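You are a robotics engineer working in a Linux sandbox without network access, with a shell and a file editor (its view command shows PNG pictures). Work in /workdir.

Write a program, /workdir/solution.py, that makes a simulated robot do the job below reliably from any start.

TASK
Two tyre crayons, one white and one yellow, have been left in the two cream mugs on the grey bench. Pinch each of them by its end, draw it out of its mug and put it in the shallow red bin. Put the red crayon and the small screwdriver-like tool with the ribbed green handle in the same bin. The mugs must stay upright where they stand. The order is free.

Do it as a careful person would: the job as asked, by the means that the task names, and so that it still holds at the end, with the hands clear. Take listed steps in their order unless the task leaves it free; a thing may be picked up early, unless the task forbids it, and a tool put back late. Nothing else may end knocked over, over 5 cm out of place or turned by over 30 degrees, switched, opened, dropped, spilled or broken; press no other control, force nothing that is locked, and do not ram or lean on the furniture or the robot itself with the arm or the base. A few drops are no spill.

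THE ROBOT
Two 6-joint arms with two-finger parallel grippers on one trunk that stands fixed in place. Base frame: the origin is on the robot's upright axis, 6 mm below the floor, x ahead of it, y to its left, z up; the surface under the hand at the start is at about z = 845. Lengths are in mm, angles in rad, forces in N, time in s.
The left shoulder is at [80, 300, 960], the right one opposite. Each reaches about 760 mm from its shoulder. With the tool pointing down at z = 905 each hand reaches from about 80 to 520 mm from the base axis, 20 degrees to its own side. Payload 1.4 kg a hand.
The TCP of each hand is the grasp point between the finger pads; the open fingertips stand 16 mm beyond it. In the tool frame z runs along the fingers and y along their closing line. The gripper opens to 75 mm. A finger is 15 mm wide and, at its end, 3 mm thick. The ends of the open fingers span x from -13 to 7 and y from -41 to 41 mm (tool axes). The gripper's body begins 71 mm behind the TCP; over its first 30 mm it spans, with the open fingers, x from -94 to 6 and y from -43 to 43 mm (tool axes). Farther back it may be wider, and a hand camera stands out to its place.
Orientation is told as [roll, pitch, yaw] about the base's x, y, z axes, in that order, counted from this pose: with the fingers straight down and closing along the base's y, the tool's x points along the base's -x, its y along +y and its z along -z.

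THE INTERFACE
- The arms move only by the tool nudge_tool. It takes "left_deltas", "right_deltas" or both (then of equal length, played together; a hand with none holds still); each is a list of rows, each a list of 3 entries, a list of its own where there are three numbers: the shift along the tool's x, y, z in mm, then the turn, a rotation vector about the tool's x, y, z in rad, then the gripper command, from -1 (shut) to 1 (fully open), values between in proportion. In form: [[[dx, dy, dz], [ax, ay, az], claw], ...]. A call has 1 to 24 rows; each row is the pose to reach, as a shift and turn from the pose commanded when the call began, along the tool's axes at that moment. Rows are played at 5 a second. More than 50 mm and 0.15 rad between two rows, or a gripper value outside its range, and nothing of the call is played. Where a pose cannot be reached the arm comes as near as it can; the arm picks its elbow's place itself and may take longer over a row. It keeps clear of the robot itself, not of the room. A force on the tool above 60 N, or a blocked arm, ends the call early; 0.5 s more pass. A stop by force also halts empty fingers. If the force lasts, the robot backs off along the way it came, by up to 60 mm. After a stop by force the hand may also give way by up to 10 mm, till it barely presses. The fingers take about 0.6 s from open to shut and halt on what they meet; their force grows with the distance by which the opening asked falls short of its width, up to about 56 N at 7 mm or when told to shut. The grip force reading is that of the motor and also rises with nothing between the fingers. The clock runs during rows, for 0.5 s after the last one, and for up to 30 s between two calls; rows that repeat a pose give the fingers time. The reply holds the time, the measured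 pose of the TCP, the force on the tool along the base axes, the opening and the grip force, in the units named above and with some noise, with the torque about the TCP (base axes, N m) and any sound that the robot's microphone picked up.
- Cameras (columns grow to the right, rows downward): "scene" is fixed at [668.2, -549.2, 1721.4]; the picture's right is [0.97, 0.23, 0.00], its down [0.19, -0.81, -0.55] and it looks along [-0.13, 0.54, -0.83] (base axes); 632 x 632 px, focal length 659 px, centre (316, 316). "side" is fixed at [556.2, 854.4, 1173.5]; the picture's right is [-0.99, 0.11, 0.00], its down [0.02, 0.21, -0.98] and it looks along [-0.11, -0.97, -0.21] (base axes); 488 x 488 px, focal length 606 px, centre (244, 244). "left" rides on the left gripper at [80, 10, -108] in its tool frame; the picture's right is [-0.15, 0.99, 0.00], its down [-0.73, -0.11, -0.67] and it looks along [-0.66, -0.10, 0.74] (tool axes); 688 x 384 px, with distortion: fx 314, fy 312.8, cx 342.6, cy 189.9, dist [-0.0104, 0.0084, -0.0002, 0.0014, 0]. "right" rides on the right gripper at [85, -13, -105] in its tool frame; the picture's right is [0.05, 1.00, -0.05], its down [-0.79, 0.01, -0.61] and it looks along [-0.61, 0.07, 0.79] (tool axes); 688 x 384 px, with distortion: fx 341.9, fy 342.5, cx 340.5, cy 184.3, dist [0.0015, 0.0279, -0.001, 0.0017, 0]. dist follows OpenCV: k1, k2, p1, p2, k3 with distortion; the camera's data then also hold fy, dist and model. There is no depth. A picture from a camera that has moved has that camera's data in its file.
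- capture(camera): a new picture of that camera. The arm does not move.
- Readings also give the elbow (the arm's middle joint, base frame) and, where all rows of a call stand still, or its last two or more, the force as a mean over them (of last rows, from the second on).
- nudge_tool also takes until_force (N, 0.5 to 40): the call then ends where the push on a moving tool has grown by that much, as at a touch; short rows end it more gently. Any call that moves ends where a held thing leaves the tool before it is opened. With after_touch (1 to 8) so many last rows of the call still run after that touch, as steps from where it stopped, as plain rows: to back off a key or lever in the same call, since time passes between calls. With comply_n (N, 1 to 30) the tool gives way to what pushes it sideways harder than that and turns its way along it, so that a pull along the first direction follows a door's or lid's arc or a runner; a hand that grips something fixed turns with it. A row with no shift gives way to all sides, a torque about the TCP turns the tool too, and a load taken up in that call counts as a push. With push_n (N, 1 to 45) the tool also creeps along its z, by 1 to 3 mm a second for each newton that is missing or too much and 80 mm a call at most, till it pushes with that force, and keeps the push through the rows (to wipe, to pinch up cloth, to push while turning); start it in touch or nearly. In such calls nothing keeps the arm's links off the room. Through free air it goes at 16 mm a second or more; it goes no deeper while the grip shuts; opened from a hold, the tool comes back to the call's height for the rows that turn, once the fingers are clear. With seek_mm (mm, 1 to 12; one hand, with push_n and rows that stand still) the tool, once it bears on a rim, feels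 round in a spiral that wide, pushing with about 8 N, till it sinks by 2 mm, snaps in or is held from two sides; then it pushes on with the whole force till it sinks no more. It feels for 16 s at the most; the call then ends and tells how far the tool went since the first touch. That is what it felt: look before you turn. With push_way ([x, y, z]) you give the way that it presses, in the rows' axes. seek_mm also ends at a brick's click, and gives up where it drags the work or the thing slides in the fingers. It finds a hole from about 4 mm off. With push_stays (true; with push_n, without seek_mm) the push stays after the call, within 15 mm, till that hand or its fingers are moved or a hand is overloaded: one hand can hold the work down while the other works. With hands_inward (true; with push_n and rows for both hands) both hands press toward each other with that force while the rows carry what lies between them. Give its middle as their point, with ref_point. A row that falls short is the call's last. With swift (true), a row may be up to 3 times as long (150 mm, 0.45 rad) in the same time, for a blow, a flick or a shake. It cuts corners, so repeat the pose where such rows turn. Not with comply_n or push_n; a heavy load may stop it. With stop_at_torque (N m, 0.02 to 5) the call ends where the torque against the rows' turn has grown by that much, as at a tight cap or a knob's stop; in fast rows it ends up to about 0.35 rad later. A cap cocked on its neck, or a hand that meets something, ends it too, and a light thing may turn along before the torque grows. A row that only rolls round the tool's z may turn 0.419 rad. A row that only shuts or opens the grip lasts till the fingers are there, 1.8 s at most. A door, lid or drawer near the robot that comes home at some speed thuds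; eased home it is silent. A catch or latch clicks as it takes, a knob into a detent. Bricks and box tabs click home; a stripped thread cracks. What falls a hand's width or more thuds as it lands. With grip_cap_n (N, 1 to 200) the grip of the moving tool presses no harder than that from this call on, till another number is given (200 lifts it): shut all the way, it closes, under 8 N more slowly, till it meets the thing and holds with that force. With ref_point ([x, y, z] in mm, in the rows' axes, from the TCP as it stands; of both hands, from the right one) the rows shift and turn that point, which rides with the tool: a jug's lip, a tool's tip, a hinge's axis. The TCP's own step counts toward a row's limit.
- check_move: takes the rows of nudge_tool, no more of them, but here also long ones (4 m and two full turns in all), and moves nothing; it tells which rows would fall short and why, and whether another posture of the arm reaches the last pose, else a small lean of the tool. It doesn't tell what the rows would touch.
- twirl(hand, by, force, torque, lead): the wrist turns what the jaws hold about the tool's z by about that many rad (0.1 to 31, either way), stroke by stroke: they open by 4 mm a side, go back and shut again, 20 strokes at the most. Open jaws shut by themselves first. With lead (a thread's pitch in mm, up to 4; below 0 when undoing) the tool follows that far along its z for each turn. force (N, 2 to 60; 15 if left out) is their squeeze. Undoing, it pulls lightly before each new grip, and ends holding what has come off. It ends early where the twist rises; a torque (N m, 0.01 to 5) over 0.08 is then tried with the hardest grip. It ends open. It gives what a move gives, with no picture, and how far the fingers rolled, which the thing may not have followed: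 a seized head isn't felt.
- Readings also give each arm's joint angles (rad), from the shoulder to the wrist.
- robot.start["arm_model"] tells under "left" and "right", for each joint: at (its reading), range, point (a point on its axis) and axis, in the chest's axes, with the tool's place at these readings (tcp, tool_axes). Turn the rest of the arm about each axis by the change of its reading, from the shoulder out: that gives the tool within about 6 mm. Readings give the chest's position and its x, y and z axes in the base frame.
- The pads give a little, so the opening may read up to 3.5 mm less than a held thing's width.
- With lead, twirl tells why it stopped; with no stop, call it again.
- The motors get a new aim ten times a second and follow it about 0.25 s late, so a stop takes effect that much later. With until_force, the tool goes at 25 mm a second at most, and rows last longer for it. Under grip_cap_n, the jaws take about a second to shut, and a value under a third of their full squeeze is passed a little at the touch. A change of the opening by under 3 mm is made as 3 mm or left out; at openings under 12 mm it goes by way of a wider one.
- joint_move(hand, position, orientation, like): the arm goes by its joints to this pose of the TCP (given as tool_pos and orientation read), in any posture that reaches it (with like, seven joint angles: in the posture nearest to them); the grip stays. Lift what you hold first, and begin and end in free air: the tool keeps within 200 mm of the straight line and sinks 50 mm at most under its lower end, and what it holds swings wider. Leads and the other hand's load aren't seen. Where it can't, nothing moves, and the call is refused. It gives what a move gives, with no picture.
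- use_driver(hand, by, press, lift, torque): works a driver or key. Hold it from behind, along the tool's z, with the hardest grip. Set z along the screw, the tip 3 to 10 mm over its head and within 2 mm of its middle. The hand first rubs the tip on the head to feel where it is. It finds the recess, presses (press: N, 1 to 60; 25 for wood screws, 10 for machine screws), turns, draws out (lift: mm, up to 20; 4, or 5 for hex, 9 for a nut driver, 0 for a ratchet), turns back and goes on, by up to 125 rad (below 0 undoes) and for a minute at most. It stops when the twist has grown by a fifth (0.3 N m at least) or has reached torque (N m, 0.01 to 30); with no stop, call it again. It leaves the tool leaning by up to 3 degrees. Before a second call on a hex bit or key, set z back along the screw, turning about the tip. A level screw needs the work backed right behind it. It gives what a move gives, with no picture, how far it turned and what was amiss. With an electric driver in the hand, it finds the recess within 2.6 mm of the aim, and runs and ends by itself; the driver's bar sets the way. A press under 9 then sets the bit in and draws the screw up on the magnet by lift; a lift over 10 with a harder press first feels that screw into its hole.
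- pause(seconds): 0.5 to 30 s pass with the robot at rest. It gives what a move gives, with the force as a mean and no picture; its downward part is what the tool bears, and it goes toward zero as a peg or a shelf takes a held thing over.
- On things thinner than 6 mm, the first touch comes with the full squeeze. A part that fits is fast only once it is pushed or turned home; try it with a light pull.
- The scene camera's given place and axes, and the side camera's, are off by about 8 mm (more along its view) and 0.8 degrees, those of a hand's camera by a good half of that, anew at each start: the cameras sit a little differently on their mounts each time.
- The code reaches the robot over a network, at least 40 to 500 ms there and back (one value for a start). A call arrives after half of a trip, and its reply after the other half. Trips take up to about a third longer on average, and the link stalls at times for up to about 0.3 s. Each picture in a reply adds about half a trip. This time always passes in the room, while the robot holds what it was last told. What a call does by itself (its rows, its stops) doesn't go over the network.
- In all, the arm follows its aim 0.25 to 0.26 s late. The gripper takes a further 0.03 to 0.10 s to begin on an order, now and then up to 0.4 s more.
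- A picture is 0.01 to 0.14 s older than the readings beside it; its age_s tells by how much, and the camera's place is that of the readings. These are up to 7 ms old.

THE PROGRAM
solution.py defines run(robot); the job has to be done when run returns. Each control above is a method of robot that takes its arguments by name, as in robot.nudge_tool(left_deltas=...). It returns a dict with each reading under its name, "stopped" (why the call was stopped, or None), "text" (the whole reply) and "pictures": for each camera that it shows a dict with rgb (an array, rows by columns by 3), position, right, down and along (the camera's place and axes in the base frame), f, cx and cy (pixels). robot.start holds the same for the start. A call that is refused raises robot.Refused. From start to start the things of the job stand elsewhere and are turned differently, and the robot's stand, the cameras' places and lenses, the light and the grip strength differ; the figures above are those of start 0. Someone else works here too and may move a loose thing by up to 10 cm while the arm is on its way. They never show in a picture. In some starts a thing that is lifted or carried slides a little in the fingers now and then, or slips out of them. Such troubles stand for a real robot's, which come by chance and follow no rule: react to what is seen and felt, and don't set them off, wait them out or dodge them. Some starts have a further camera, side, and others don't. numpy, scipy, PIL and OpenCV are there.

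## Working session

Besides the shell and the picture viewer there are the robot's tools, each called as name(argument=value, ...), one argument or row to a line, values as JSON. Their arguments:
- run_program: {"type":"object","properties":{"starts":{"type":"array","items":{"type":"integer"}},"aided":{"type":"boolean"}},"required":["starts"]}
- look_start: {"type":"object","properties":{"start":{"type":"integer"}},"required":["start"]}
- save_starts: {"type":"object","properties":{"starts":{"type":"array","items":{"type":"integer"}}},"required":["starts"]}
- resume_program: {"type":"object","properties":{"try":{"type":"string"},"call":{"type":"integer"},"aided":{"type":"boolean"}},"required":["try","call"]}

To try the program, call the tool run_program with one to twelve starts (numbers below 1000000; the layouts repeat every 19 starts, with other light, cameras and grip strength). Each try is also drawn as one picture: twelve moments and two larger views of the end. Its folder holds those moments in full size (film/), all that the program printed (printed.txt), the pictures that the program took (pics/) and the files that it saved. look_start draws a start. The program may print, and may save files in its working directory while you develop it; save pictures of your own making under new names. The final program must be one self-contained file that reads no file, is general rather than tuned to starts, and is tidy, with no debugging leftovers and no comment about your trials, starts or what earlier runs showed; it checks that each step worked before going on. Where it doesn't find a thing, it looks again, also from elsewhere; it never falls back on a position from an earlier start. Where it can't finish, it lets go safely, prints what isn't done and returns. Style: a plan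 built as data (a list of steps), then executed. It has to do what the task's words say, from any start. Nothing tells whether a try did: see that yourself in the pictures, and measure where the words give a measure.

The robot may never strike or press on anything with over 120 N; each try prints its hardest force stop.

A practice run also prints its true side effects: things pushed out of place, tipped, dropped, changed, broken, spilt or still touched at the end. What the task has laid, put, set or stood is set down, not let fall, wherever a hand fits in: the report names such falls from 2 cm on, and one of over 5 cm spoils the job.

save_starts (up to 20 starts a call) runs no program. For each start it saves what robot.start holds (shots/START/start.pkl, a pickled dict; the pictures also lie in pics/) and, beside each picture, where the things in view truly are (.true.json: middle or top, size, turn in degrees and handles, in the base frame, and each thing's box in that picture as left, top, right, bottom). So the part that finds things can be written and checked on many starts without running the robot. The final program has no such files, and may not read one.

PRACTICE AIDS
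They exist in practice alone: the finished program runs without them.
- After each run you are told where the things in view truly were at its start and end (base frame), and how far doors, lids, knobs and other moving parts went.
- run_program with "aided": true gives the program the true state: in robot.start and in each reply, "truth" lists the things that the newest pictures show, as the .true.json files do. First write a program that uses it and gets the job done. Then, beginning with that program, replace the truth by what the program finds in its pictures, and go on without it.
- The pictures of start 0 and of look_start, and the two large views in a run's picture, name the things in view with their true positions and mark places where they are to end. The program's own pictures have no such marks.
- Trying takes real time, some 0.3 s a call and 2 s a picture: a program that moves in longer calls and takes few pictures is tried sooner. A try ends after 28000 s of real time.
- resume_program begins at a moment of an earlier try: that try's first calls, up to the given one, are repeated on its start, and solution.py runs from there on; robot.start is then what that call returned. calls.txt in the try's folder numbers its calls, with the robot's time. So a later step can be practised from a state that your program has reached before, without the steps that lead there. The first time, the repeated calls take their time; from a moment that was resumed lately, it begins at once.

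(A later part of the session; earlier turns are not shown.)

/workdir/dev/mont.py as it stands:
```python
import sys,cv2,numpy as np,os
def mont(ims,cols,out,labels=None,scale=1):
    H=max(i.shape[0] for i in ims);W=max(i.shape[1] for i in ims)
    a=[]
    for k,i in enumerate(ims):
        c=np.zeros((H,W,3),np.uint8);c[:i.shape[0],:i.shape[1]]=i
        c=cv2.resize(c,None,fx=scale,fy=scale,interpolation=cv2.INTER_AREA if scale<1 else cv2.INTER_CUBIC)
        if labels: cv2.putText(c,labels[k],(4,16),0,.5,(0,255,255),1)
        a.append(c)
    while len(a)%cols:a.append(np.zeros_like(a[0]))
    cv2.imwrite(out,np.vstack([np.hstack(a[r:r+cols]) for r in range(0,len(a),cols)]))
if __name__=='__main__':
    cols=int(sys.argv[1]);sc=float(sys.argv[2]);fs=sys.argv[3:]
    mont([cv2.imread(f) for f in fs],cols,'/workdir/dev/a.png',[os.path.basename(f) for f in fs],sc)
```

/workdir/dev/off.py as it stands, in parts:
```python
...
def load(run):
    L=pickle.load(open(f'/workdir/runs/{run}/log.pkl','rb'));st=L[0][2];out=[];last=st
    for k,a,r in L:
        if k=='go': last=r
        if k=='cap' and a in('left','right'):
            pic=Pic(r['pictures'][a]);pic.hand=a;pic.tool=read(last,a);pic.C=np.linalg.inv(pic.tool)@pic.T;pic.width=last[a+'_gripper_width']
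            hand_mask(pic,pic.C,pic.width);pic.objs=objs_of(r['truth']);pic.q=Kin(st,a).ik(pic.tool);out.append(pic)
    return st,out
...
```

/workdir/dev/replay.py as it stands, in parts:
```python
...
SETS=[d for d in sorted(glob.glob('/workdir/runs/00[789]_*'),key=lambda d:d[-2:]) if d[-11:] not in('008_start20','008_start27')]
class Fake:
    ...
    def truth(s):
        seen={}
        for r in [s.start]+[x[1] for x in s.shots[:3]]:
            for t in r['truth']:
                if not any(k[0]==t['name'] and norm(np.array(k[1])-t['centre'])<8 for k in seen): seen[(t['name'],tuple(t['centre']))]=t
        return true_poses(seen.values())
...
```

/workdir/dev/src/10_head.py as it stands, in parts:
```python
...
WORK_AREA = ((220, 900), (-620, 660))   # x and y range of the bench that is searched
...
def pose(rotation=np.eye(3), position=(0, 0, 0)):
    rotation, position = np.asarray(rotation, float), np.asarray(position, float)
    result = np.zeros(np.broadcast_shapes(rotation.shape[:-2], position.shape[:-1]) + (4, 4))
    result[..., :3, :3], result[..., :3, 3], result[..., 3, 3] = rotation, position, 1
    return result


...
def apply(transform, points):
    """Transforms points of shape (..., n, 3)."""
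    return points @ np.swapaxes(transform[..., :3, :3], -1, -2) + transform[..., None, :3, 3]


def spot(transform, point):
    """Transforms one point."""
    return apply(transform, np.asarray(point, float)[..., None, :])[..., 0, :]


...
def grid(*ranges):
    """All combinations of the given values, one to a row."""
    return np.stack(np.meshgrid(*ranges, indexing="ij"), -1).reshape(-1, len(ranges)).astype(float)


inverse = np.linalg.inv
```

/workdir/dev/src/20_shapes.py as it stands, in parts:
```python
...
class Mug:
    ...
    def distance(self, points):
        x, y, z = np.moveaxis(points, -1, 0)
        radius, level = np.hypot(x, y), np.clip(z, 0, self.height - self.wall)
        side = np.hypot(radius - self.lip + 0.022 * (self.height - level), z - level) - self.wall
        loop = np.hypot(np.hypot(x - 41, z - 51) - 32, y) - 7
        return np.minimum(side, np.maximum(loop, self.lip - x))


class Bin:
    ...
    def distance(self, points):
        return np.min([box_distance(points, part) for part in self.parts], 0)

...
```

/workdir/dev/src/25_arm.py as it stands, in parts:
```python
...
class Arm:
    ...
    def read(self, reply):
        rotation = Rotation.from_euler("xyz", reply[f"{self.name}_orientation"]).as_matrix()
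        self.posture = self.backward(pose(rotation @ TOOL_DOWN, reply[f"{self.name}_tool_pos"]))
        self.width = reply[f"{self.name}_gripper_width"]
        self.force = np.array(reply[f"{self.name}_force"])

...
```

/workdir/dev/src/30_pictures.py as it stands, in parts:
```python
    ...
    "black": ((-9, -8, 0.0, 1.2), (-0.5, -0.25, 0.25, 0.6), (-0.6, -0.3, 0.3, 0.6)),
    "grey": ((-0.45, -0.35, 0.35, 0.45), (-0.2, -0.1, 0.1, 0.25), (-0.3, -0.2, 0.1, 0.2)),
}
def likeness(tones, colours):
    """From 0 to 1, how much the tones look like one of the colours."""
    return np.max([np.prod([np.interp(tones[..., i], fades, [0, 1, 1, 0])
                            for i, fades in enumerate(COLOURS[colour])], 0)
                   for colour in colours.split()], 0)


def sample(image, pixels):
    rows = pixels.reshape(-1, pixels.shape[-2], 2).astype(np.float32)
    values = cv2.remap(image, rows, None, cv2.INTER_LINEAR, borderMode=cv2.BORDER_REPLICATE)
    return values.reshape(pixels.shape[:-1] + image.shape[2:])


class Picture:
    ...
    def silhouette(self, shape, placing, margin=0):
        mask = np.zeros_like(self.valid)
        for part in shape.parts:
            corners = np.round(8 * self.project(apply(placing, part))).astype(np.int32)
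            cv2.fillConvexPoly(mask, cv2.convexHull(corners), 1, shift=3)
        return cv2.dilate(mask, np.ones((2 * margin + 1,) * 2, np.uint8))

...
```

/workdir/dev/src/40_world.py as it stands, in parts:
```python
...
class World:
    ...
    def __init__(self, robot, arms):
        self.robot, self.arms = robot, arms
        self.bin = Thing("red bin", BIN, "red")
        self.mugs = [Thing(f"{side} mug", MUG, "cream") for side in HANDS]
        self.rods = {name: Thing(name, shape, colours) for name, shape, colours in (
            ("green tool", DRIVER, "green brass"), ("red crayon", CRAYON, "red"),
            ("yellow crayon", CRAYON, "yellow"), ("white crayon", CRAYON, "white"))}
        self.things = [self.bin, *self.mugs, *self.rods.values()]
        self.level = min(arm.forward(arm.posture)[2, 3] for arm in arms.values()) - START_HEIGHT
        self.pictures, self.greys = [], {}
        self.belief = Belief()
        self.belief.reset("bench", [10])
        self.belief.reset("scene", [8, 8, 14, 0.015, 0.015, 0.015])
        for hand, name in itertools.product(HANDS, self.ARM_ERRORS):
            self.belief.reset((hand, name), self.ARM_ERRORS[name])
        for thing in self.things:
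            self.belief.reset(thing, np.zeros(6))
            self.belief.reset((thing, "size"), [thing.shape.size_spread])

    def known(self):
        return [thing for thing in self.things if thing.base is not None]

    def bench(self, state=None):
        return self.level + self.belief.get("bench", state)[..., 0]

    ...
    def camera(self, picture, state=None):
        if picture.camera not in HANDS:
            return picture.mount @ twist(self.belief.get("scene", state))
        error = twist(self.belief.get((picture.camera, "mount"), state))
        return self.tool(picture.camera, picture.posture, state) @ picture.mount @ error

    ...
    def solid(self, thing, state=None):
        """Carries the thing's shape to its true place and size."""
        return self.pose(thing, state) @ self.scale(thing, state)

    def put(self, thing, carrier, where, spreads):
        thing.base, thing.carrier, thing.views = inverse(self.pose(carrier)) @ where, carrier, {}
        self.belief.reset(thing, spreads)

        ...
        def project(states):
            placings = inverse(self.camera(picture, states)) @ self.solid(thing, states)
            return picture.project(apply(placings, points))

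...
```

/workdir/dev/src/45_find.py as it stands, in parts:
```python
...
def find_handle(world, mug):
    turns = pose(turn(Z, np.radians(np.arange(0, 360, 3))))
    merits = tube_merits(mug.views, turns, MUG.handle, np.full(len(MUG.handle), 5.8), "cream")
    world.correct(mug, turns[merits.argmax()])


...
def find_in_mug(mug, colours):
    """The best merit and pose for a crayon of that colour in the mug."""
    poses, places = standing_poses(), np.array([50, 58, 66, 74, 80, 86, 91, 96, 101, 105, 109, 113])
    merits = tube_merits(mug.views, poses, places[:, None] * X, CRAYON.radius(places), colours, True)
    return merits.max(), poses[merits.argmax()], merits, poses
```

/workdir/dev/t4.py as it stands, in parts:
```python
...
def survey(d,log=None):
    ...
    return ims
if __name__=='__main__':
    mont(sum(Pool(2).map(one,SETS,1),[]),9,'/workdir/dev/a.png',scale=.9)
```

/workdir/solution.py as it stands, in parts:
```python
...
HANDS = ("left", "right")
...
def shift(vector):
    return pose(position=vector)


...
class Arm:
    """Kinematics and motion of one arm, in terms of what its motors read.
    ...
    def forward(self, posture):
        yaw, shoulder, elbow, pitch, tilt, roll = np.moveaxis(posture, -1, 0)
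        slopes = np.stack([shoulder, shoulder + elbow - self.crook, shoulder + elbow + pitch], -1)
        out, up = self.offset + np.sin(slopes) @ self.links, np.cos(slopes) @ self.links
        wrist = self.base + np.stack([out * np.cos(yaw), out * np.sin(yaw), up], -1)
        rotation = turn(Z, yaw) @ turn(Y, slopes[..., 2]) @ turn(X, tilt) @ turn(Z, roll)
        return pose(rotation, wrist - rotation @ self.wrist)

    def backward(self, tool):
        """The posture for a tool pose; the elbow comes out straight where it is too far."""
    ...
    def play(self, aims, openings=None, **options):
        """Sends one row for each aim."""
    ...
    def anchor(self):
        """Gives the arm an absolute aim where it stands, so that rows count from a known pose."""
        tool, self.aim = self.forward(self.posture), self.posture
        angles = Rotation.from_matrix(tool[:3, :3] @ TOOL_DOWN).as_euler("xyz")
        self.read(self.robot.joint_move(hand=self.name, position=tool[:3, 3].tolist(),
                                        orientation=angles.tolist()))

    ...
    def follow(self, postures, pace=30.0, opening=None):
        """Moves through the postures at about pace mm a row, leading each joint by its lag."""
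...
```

View /workdir/dev/a.png

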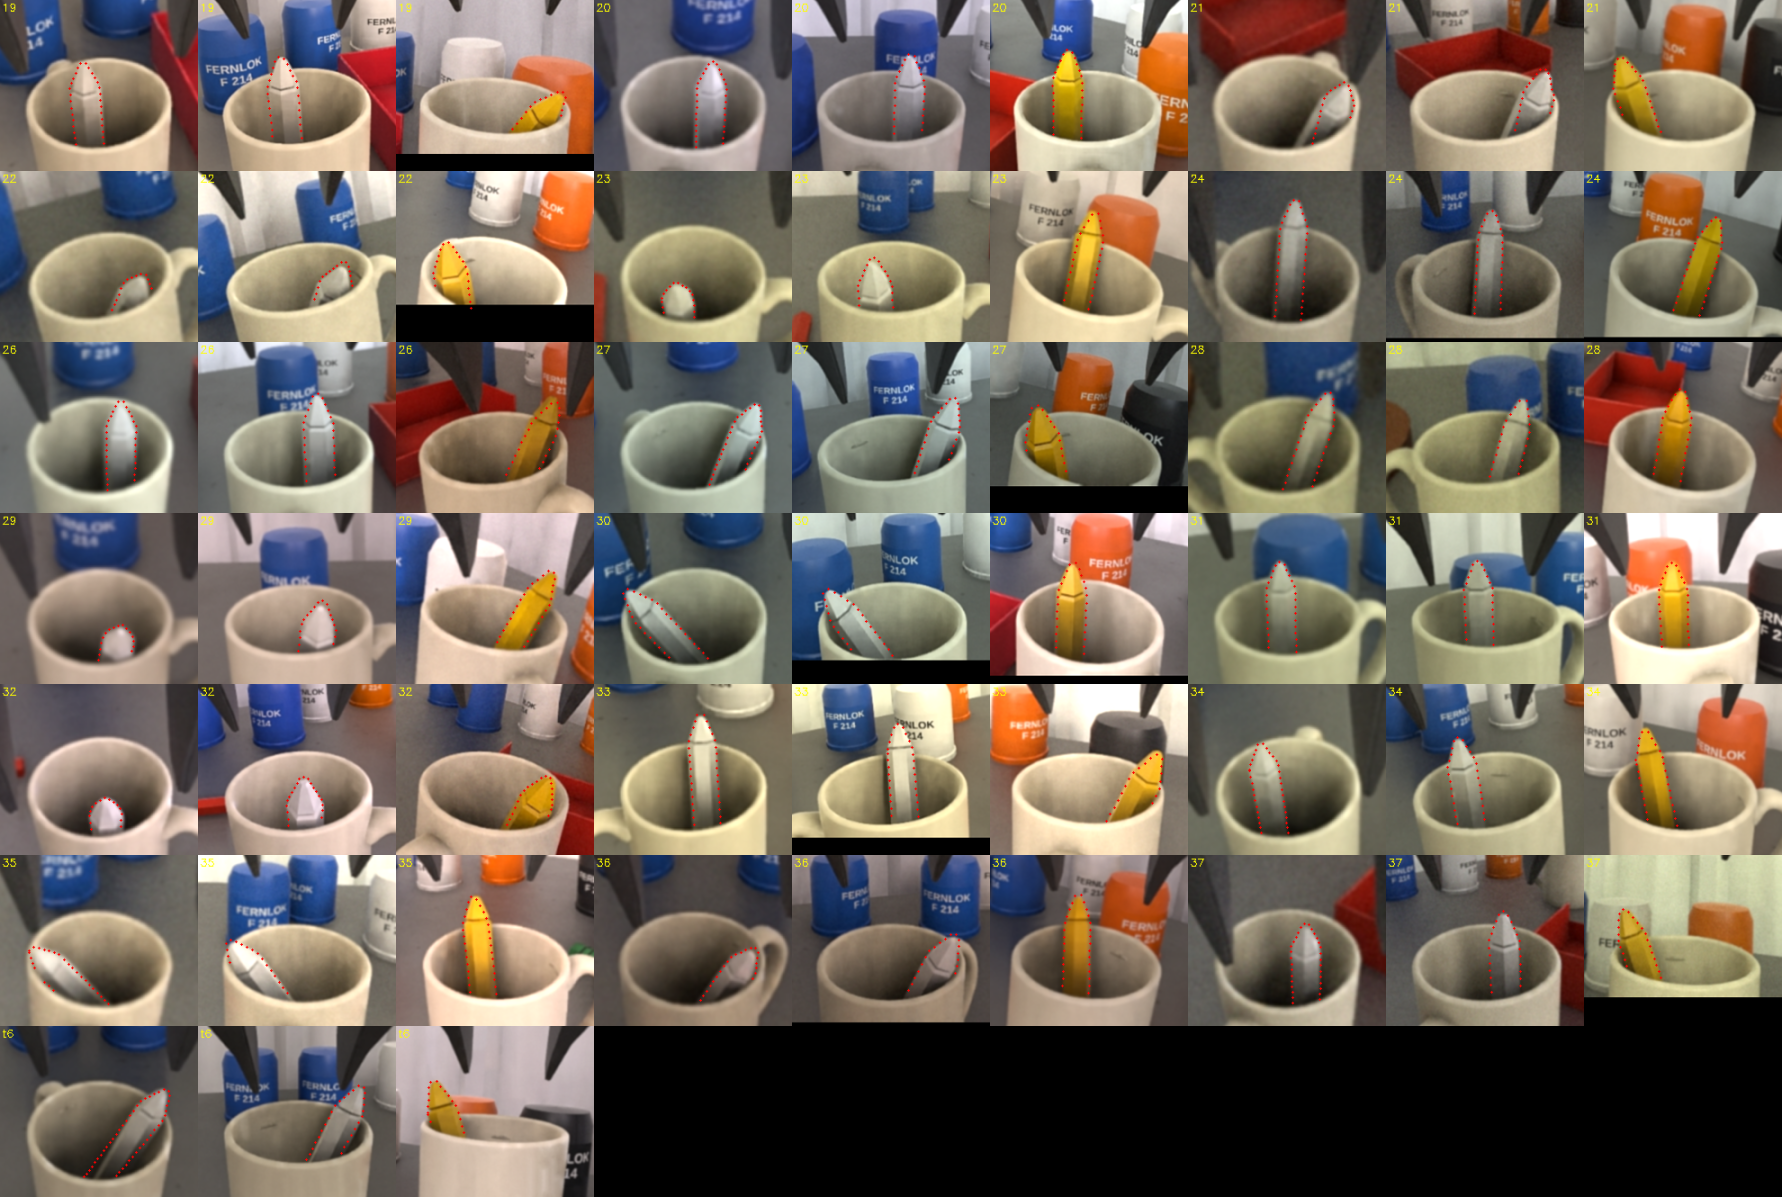

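```bash
cd /workdir && cat > dev/exp6.py <<'E'
import pickle
def run(robot):
    D=[]
    arms={h:Arm(robot,h) for h in HANDS}
    def go(a,q,**kw):
        q=np.array(q,float);a.follow(np.linspace(a.posture,q,12)[1:],**kw)
    for h,a in arms.items():
        go(a,a.backward(shift(90*Z)@a.forward(a.posture)));go(a,a.REST);a.anchor()
        for q in ([0,.2,1.4,1.3,0,0],[.1*(1 if h=='right' else -1),.95,.65,.5,0,0]):
            go(a,q);q=np.array(q);rec=[]
            for s in np.r_[np.arange(0,-10,-1),np.arange(-10,10),np.arange(10,-10,-2),np.arange(-10,11,4),np.arange(6,-11,-4)]:
                a.play([q+s*np.array([.0015,.0025,.0015,.002,.002,.002])]);rec.append((a.aim,a.posture))
            D.append(np.array(rec))
        go(a,a.REST)
    pickle.dump(D,open('d.pkl','wb'))
E
cat dev/src/{10,20,25}*.py dev/exp6.py > solution.py
```

```text
(no output)
```

run_program(
  starts=[27,31],
  aided=true,
)

```text
start 27: the program ran to its end; ended at 239 s after 216 calls; force stops 0; side effects: none; picture: runs/010_start27/film.png
truly, at the start (base frame, mm): tyre crayon middle [474.0, 255.0, 840.0], turned -128.0 degrees; parts bin middle [571.0, -26.0, 856.0], turned -48.0 degrees; tyre crayon middle [616.0, 194.0, 895.0], turned -96.0 degrees; valve core driver middle [513.0, -356.0, 843.0], turned -36.0 degrees; tyre crayon middle [669.0, -196.0, 896.0], turned 134.0 degrees; mug middle [639.0, 215.0, 879.0], turned 23.0 degrees; mug middle [697.0, -190.0, 879.0], turned 45.0 degrees; brake disc middle [562.0, 517.0, 855.0], turned -101.0 degrees; funnel middle [570.0, -535.0, 894.0], turned 89.0 degrees; oil filter middle [803.0, 300.0, 878.0], turned -136.0 degrees
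truly, at the end (base frame, mm): tyre crayon middle [474.0, 255.0, 840.0], turned -128.0 degrees; parts bin middle [571.0, -26.0, 856.0], turned -48.0 degrees; tyre crayon middle [616.0, 194.0, 895.0], turned -96.0 degrees; valve core driver middle [513.0, -356.0, 843.0], turned -36.0 degrees; tyre crayon middle [669.0, -196.0, 896.0], turned 134.0 degrees; mug middle [639.0, 215.0, 879.0], turned 23.0 degrees; mug middle [697.0, -190.0, 879.0], turned 45.0 degrees; brake disc middle [562.0, 517.0, 855.0], turned -101.0 degrees; funnel middle [570.0, -535.0, 894.0], turned 89.0 degrees

start 31: the program ran to its end; ended at 198 s after 216 calls; force stops 0; side effects: none; picture: runs/010_start31/film.png
truly, at the start (base frame, mm): tyre crayon middle [486.0, 258.0, 855.0], turned 136.0 degrees; parts bin middle [635.0, -70.0, 870.0], turned 149.0 degrees; tyre crayon middle [671.0, 199.0, 911.0], turned 24.0 degrees; valve core driver middle [406.0, -235.0, 858.0], turned -104.0 degrees; tyre crayon middle [673.0, -236.0, 911.0], turned -126.0 degrees; mug middle [667.0, 180.0, 894.0], turned -80.0 degrees; mug middle [653.0, -250.0, 894.0], turned -153.0 degrees; funnel middle [537.0, -562.0, 909.0], turned 99.0 degrees; brake disc middle [684.0, 470.0, 870.0], turned -57.0 degrees; oil filter middle [789.0, -318.0, 893.0], turned -111.0 degrees; oil filter middle [776.0, 157.0, 893.0], turned -117.0 degrees
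truly, at the end (base frame, mm): tyre crayon middle [486.0, 258.0, 855.0], turned 136.0 degrees; parts bin middle [635.0, -70.0, 870.0], turned 149.0 degrees; tyre crayon middle [671.0, 199.0, 911.0], turned 24.0 degrees; valve core driver middle [406.0, -235.0, 858.0], turned -104.0 degrees; tyre crayon middle [673.0, -236.0, 911.0], turned -126.0 degrees; mug middle [667.0, 180.0, 894.0], turned -80.0 degrees; mug middle [653.0, -250.0, 894.0], turned -153.0 degrees; funnel middle [537.0, -562.0, 909.0], turned 99.0 degrees
```

```bash
cd /workdir && python3 - <<'E'
import pickle,glob,numpy as np,cv2,sys
sys.path.insert(0,'dev')
from mont import mont
ims=[]
for f in sorted(glob.glob('runs/010*/d.pkl')):
  for R in pickle.load(open(f,'rb')):
    for j in range(5):
        im=np.full((130,300,3),255,np.uint8);a=R[:,0,j]-R[0,0,j];q=R[:,1,j]-R[0,0,j]
        for y in range(-3,4): cv2.line(im,(0,65+y*23),(300,65+y*23),(220,220,220))
        for v,c in((a,(0,0,255)),(q,(0,0,0)),(a-q,(255,100,0))):
            cv2.polylines(im,[np.c_[np.arange(len(v))*5.7,65-v*2300].astype(np.int32)],False,c,1,cv2.LINE_AA)
        ims.append(im)
mont(ims,5,'dev/a.png')
E
```

```text
(no output)
```

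View /workdir/dev/a.png

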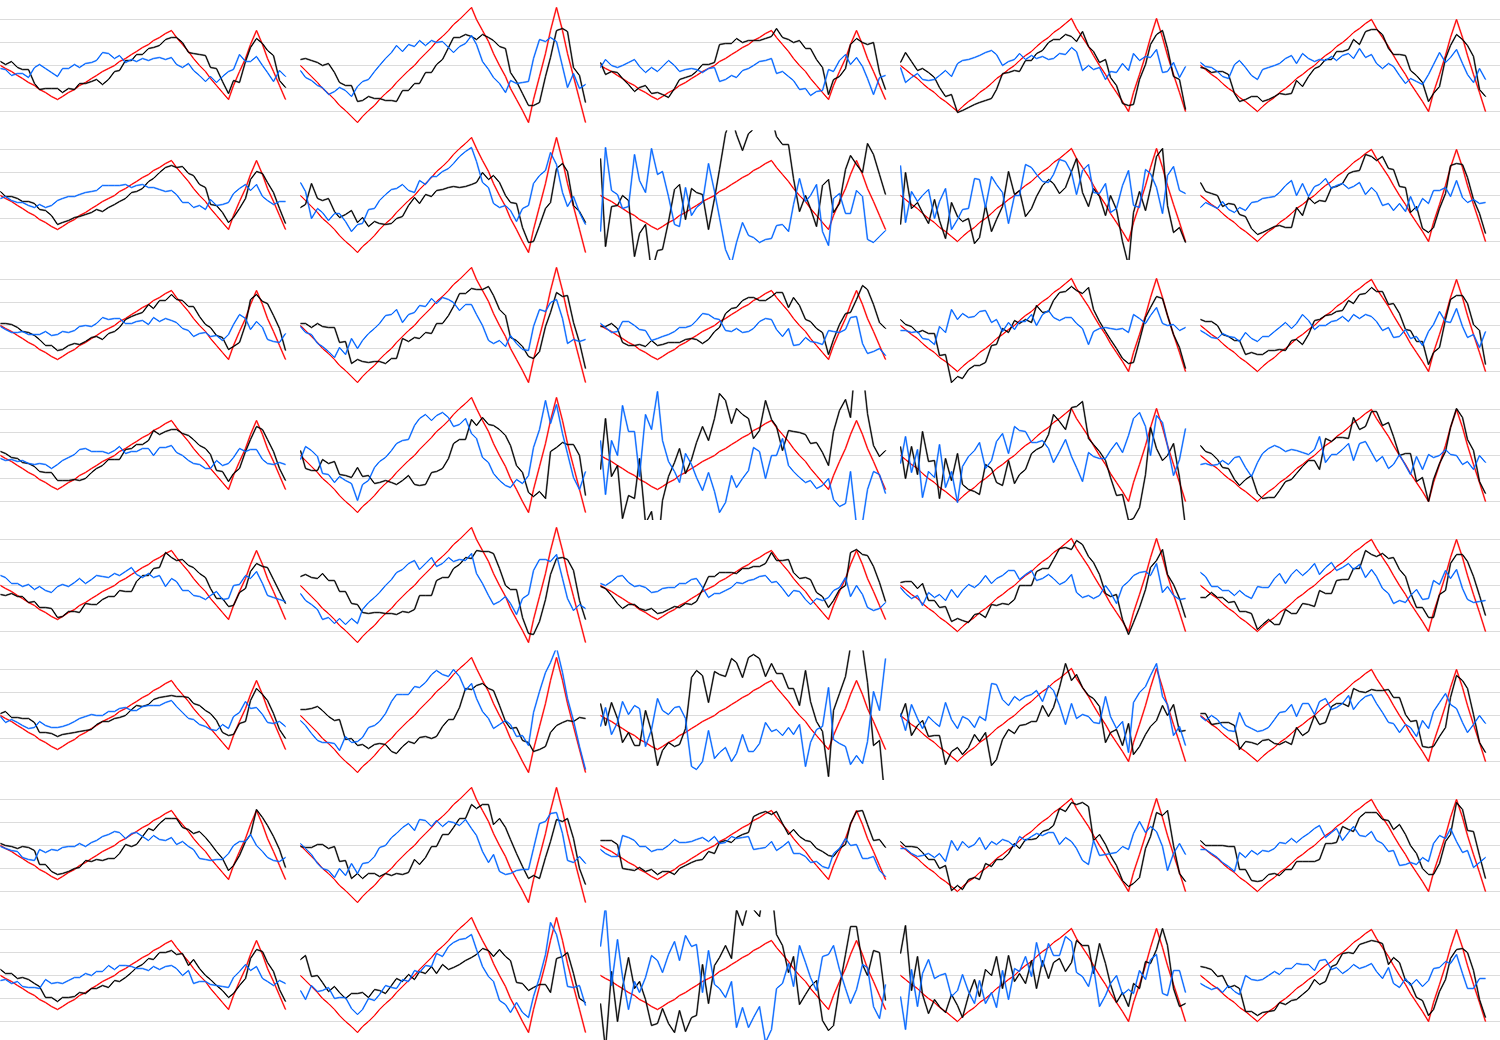

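```bash
cd /workdir && cat >> dev/src/45_find.py <<'E'
def map_clutter(world, pictures):
    """A grid of distances to whatever else stands on the bench, carved out of the pictures."""
    ranges = [np.arange(*ends, CELL) for ends in (*WORK_AREA, (0, 360))]
    cells = grid(*ranges).reshape(*map(len, ranges), 3) + (world.bench() + CELL / 2) * Z
    empty, foreign = np.zeros((2,) + cells.shape[:3])
    for picture in pictures:
        to_camera, shown = inverse(world.camera(picture)), picture.unhidden.copy()
        for thing in world.known():
            shown &= ~picture.silhouette(thing.shape, to_camera @ world.solid(thing), 2)
        bare = ndimage.binary_opening(likeness(picture.tones, "grey") > 0.5, iterations=4)
        pixels = picture.project(apply(to_camera, cells))
        empty += sample(shown & bare, pixels)
        foreign += sample(shown & ~bare, pixels)
    filled = np.logical_and.accumulate(foreign > 4 * empty + 1, axis=2)
    filled &= ndimage.binary_opening(filled[..., 2], iterations=2)[..., None]
    filled &= world.distance(cells[:, :, :1], world.known()) > 15
    return ndimage.distance_transform_edt(~filled) * CELL - CELL / 2


E
sed -i 's/^START_HEIGHT = 47.0 .*/&\nCELL = 10                               # size of a cell in the map of other things/' dev/src/10_head.py
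cat > dev/t5.py <<'E'
from t4 import *
def one(d):
    f=survey(d);w=f.w;tr=f.truth();t0=time.process_time();D=map_clutter(w,f.ps[:7]);dt=time.process_time()-t0
    H=(D<0).sum(2)*10;im=cv2.applyColorMap(np.clip(H*1.2,0,255).astype(np.uint8),cv2.COLORMAP_TURBO);im=cv2.resize(im,None,fx=3.5,fy=3.5,interpolation=0)
    off=(w.pose(w.bin)-tr['red bin'])[:3,3]
    seen={(t['name'],tuple(t['centre'])) for x in f.shots for t in x[1]['truth']}
    for n,c in seen:
        r={'oil filter':39,'funnel':55,'brake disc':140,'mug':40,'oil can':40,'motor oil bottle':45,'parts bin':60}.get(n,6);c=c+off
        cv2.circle(im,(int((c[1]+625)*.35),int((c[0]-215)*.35)),int(r*.35),(255,255,255) if n not in('mug','parts bin') else (0,255,0))
    cv2.putText(im,d[-2:],(2,12),0,.4,(0,255,255))
    w.clutter=D
    for m,col in zip(w.mugs,('white','yellow')):
        find_handle(w,m);w.put(w.rods[col+' crayon'],m,w.pose(m)@find_in_mug(m,col)[1],[1,1,1,0,.02,.02])
    for t in w.things: t.views={}
    w.robot=None
    for a in w.arms.values(): a.robot=None;a.posture=a.REST.copy()
    pickle.dump(w,open('/tmp/w_%s.pkl'%d[-2:],'wb'))
    return im
if __name__=='__main__':
    mont(Pool(2).map(one,SETS,1),4,'/workdir/dev/a.png')
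E
python3 dev/t5.py
```

```text
(no output)
```

View /workdir/dev/a.png

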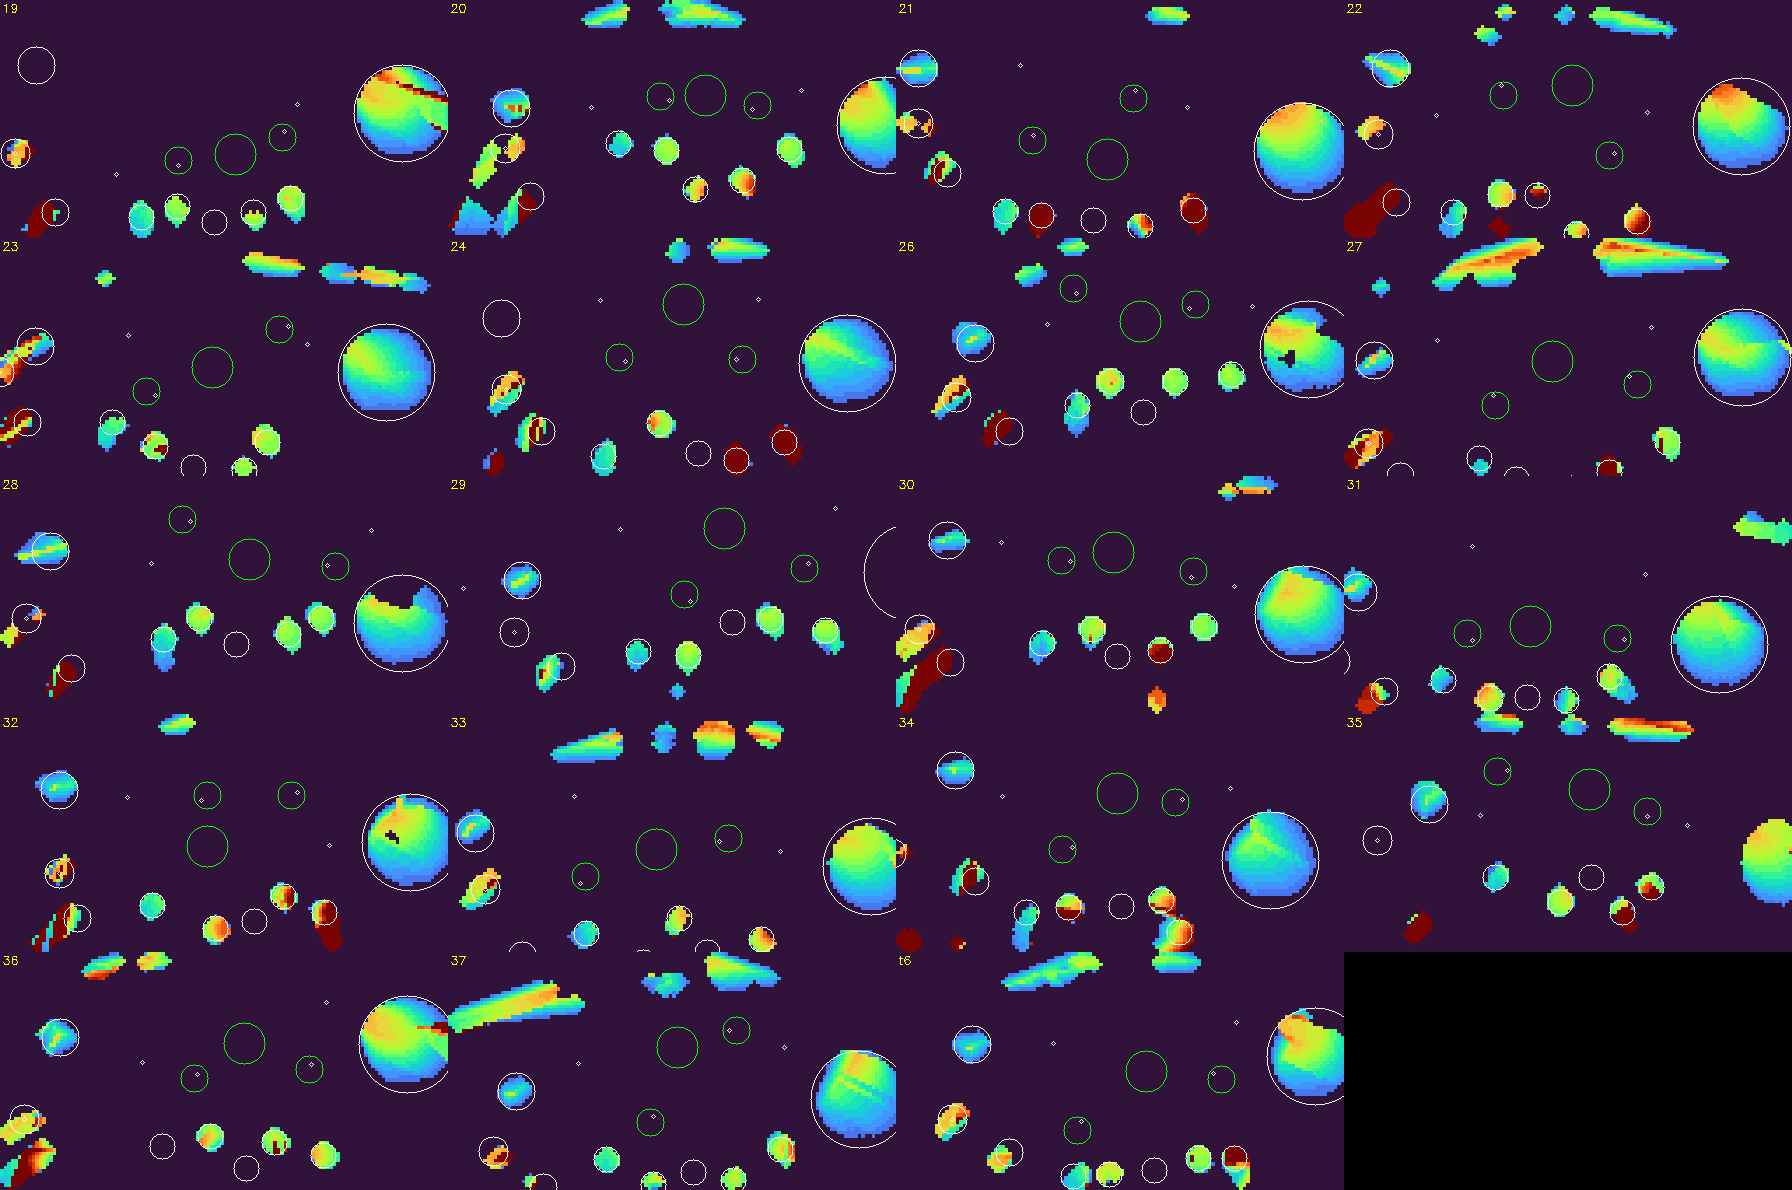

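```bash
cd /workdir && python3 - <<'E'
s=open('dev/src/45_find.py').read()
s=s[:s.index('def map_clutter')]+'''def bare_parts(picture):
    """Where the picture shows bench or wall: large, even and without colour."""
    even = ndimage.gaussian_gradient_magnitude(picture.tones[..., 0], 1.5) < 0.022
    parts, _ = ndimage.label(ndimage.binary_opening(even & (likeness(picture.tones, "grey") > 0.5), iterations=3))
    return (parts > 0) & (np.bincount(parts.ravel())[parts] > 3000)


def map_clutter(world, pictures):
    """A grid of distances to whatever else stands on the bench, carved out of the pictures."""
    ranges = [np.arange(*ends, CELL) for ends in (*WORK_AREA, (0, 360))]
    cells = grid(*ranges).reshape(*map(len, ranges), 3) + (world.bench() + CELL / 2) * Z
    empty, foreign = np.zeros((2,) + cells.shape[:3])
    for picture in pictures:
        to_camera, shown, bare = inverse(world.camera(picture)), picture.unhidden.copy(), bare_parts(picture)
        for thing in world.known():
            shown &= ~picture.silhouette(thing.shape, to_camera @ world.solid(thing), 2)
        pixels = picture.project(apply(to_camera, cells))
        empty += sample(shown & bare, pixels)
        foreign += sample(shown & ~bare, pixels)
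    filled = np.logical_and.accumulate((foreign > 1) & (empty == 0), axis=2) & (ranges[2] < 240)
    filled &= ndimage.binary_opening(filled[..., 3], iterations=2)[..., None]
    filled &= world.distance(cells[:, :, :1], world.known()) > 25
    filled &= cells[..., 0] > min([world.middle(thing)[0] for thing in world.known()], default=0) - 50
    return ndimage.distance_transform_edt(~filled) * CELL - CELL / 2 if filled.any() else None


'''
open('dev/src/45_find.py','w').write(s)
s=open('dev/src/30_pictures.py').read()
s=s.replace('"grey": ((-0.45, -0.35, 0.35, 0.45), (-0.2, -0.1, 0.1, 0.25), (-0.3, -0.2, 0.1, 0.2))','"grey": ((-0.55, -0.45, 8, 9), (-0.3, -0.2, 0.1, 0.25), (-0.4, -0.3, 0.1, 0.2))')
open('dev/src/30_pictures.py','w').write(s)
s=open('dev/src/40_world.py').read()
s=s.replace('''    def put(self''','''    def middle(self, thing):
        return spot(self.pose(thing), thing.shape.middle)

    def put(self''').replace("self.pictures, self.greys = [], {}","self.greys, self.clutter = {}, None")
open('dev/src/40_world.py','w').write(s)
s=open('dev/t5.py').read()
s=s.replace(",4,'/workdir/dev/a.png')",",5,'/workdir/dev/a.png',scale=.7)")
open('dev/t5.py','w').write(s)
E
python3 dev/t5.py
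```

```text
(no output)
```

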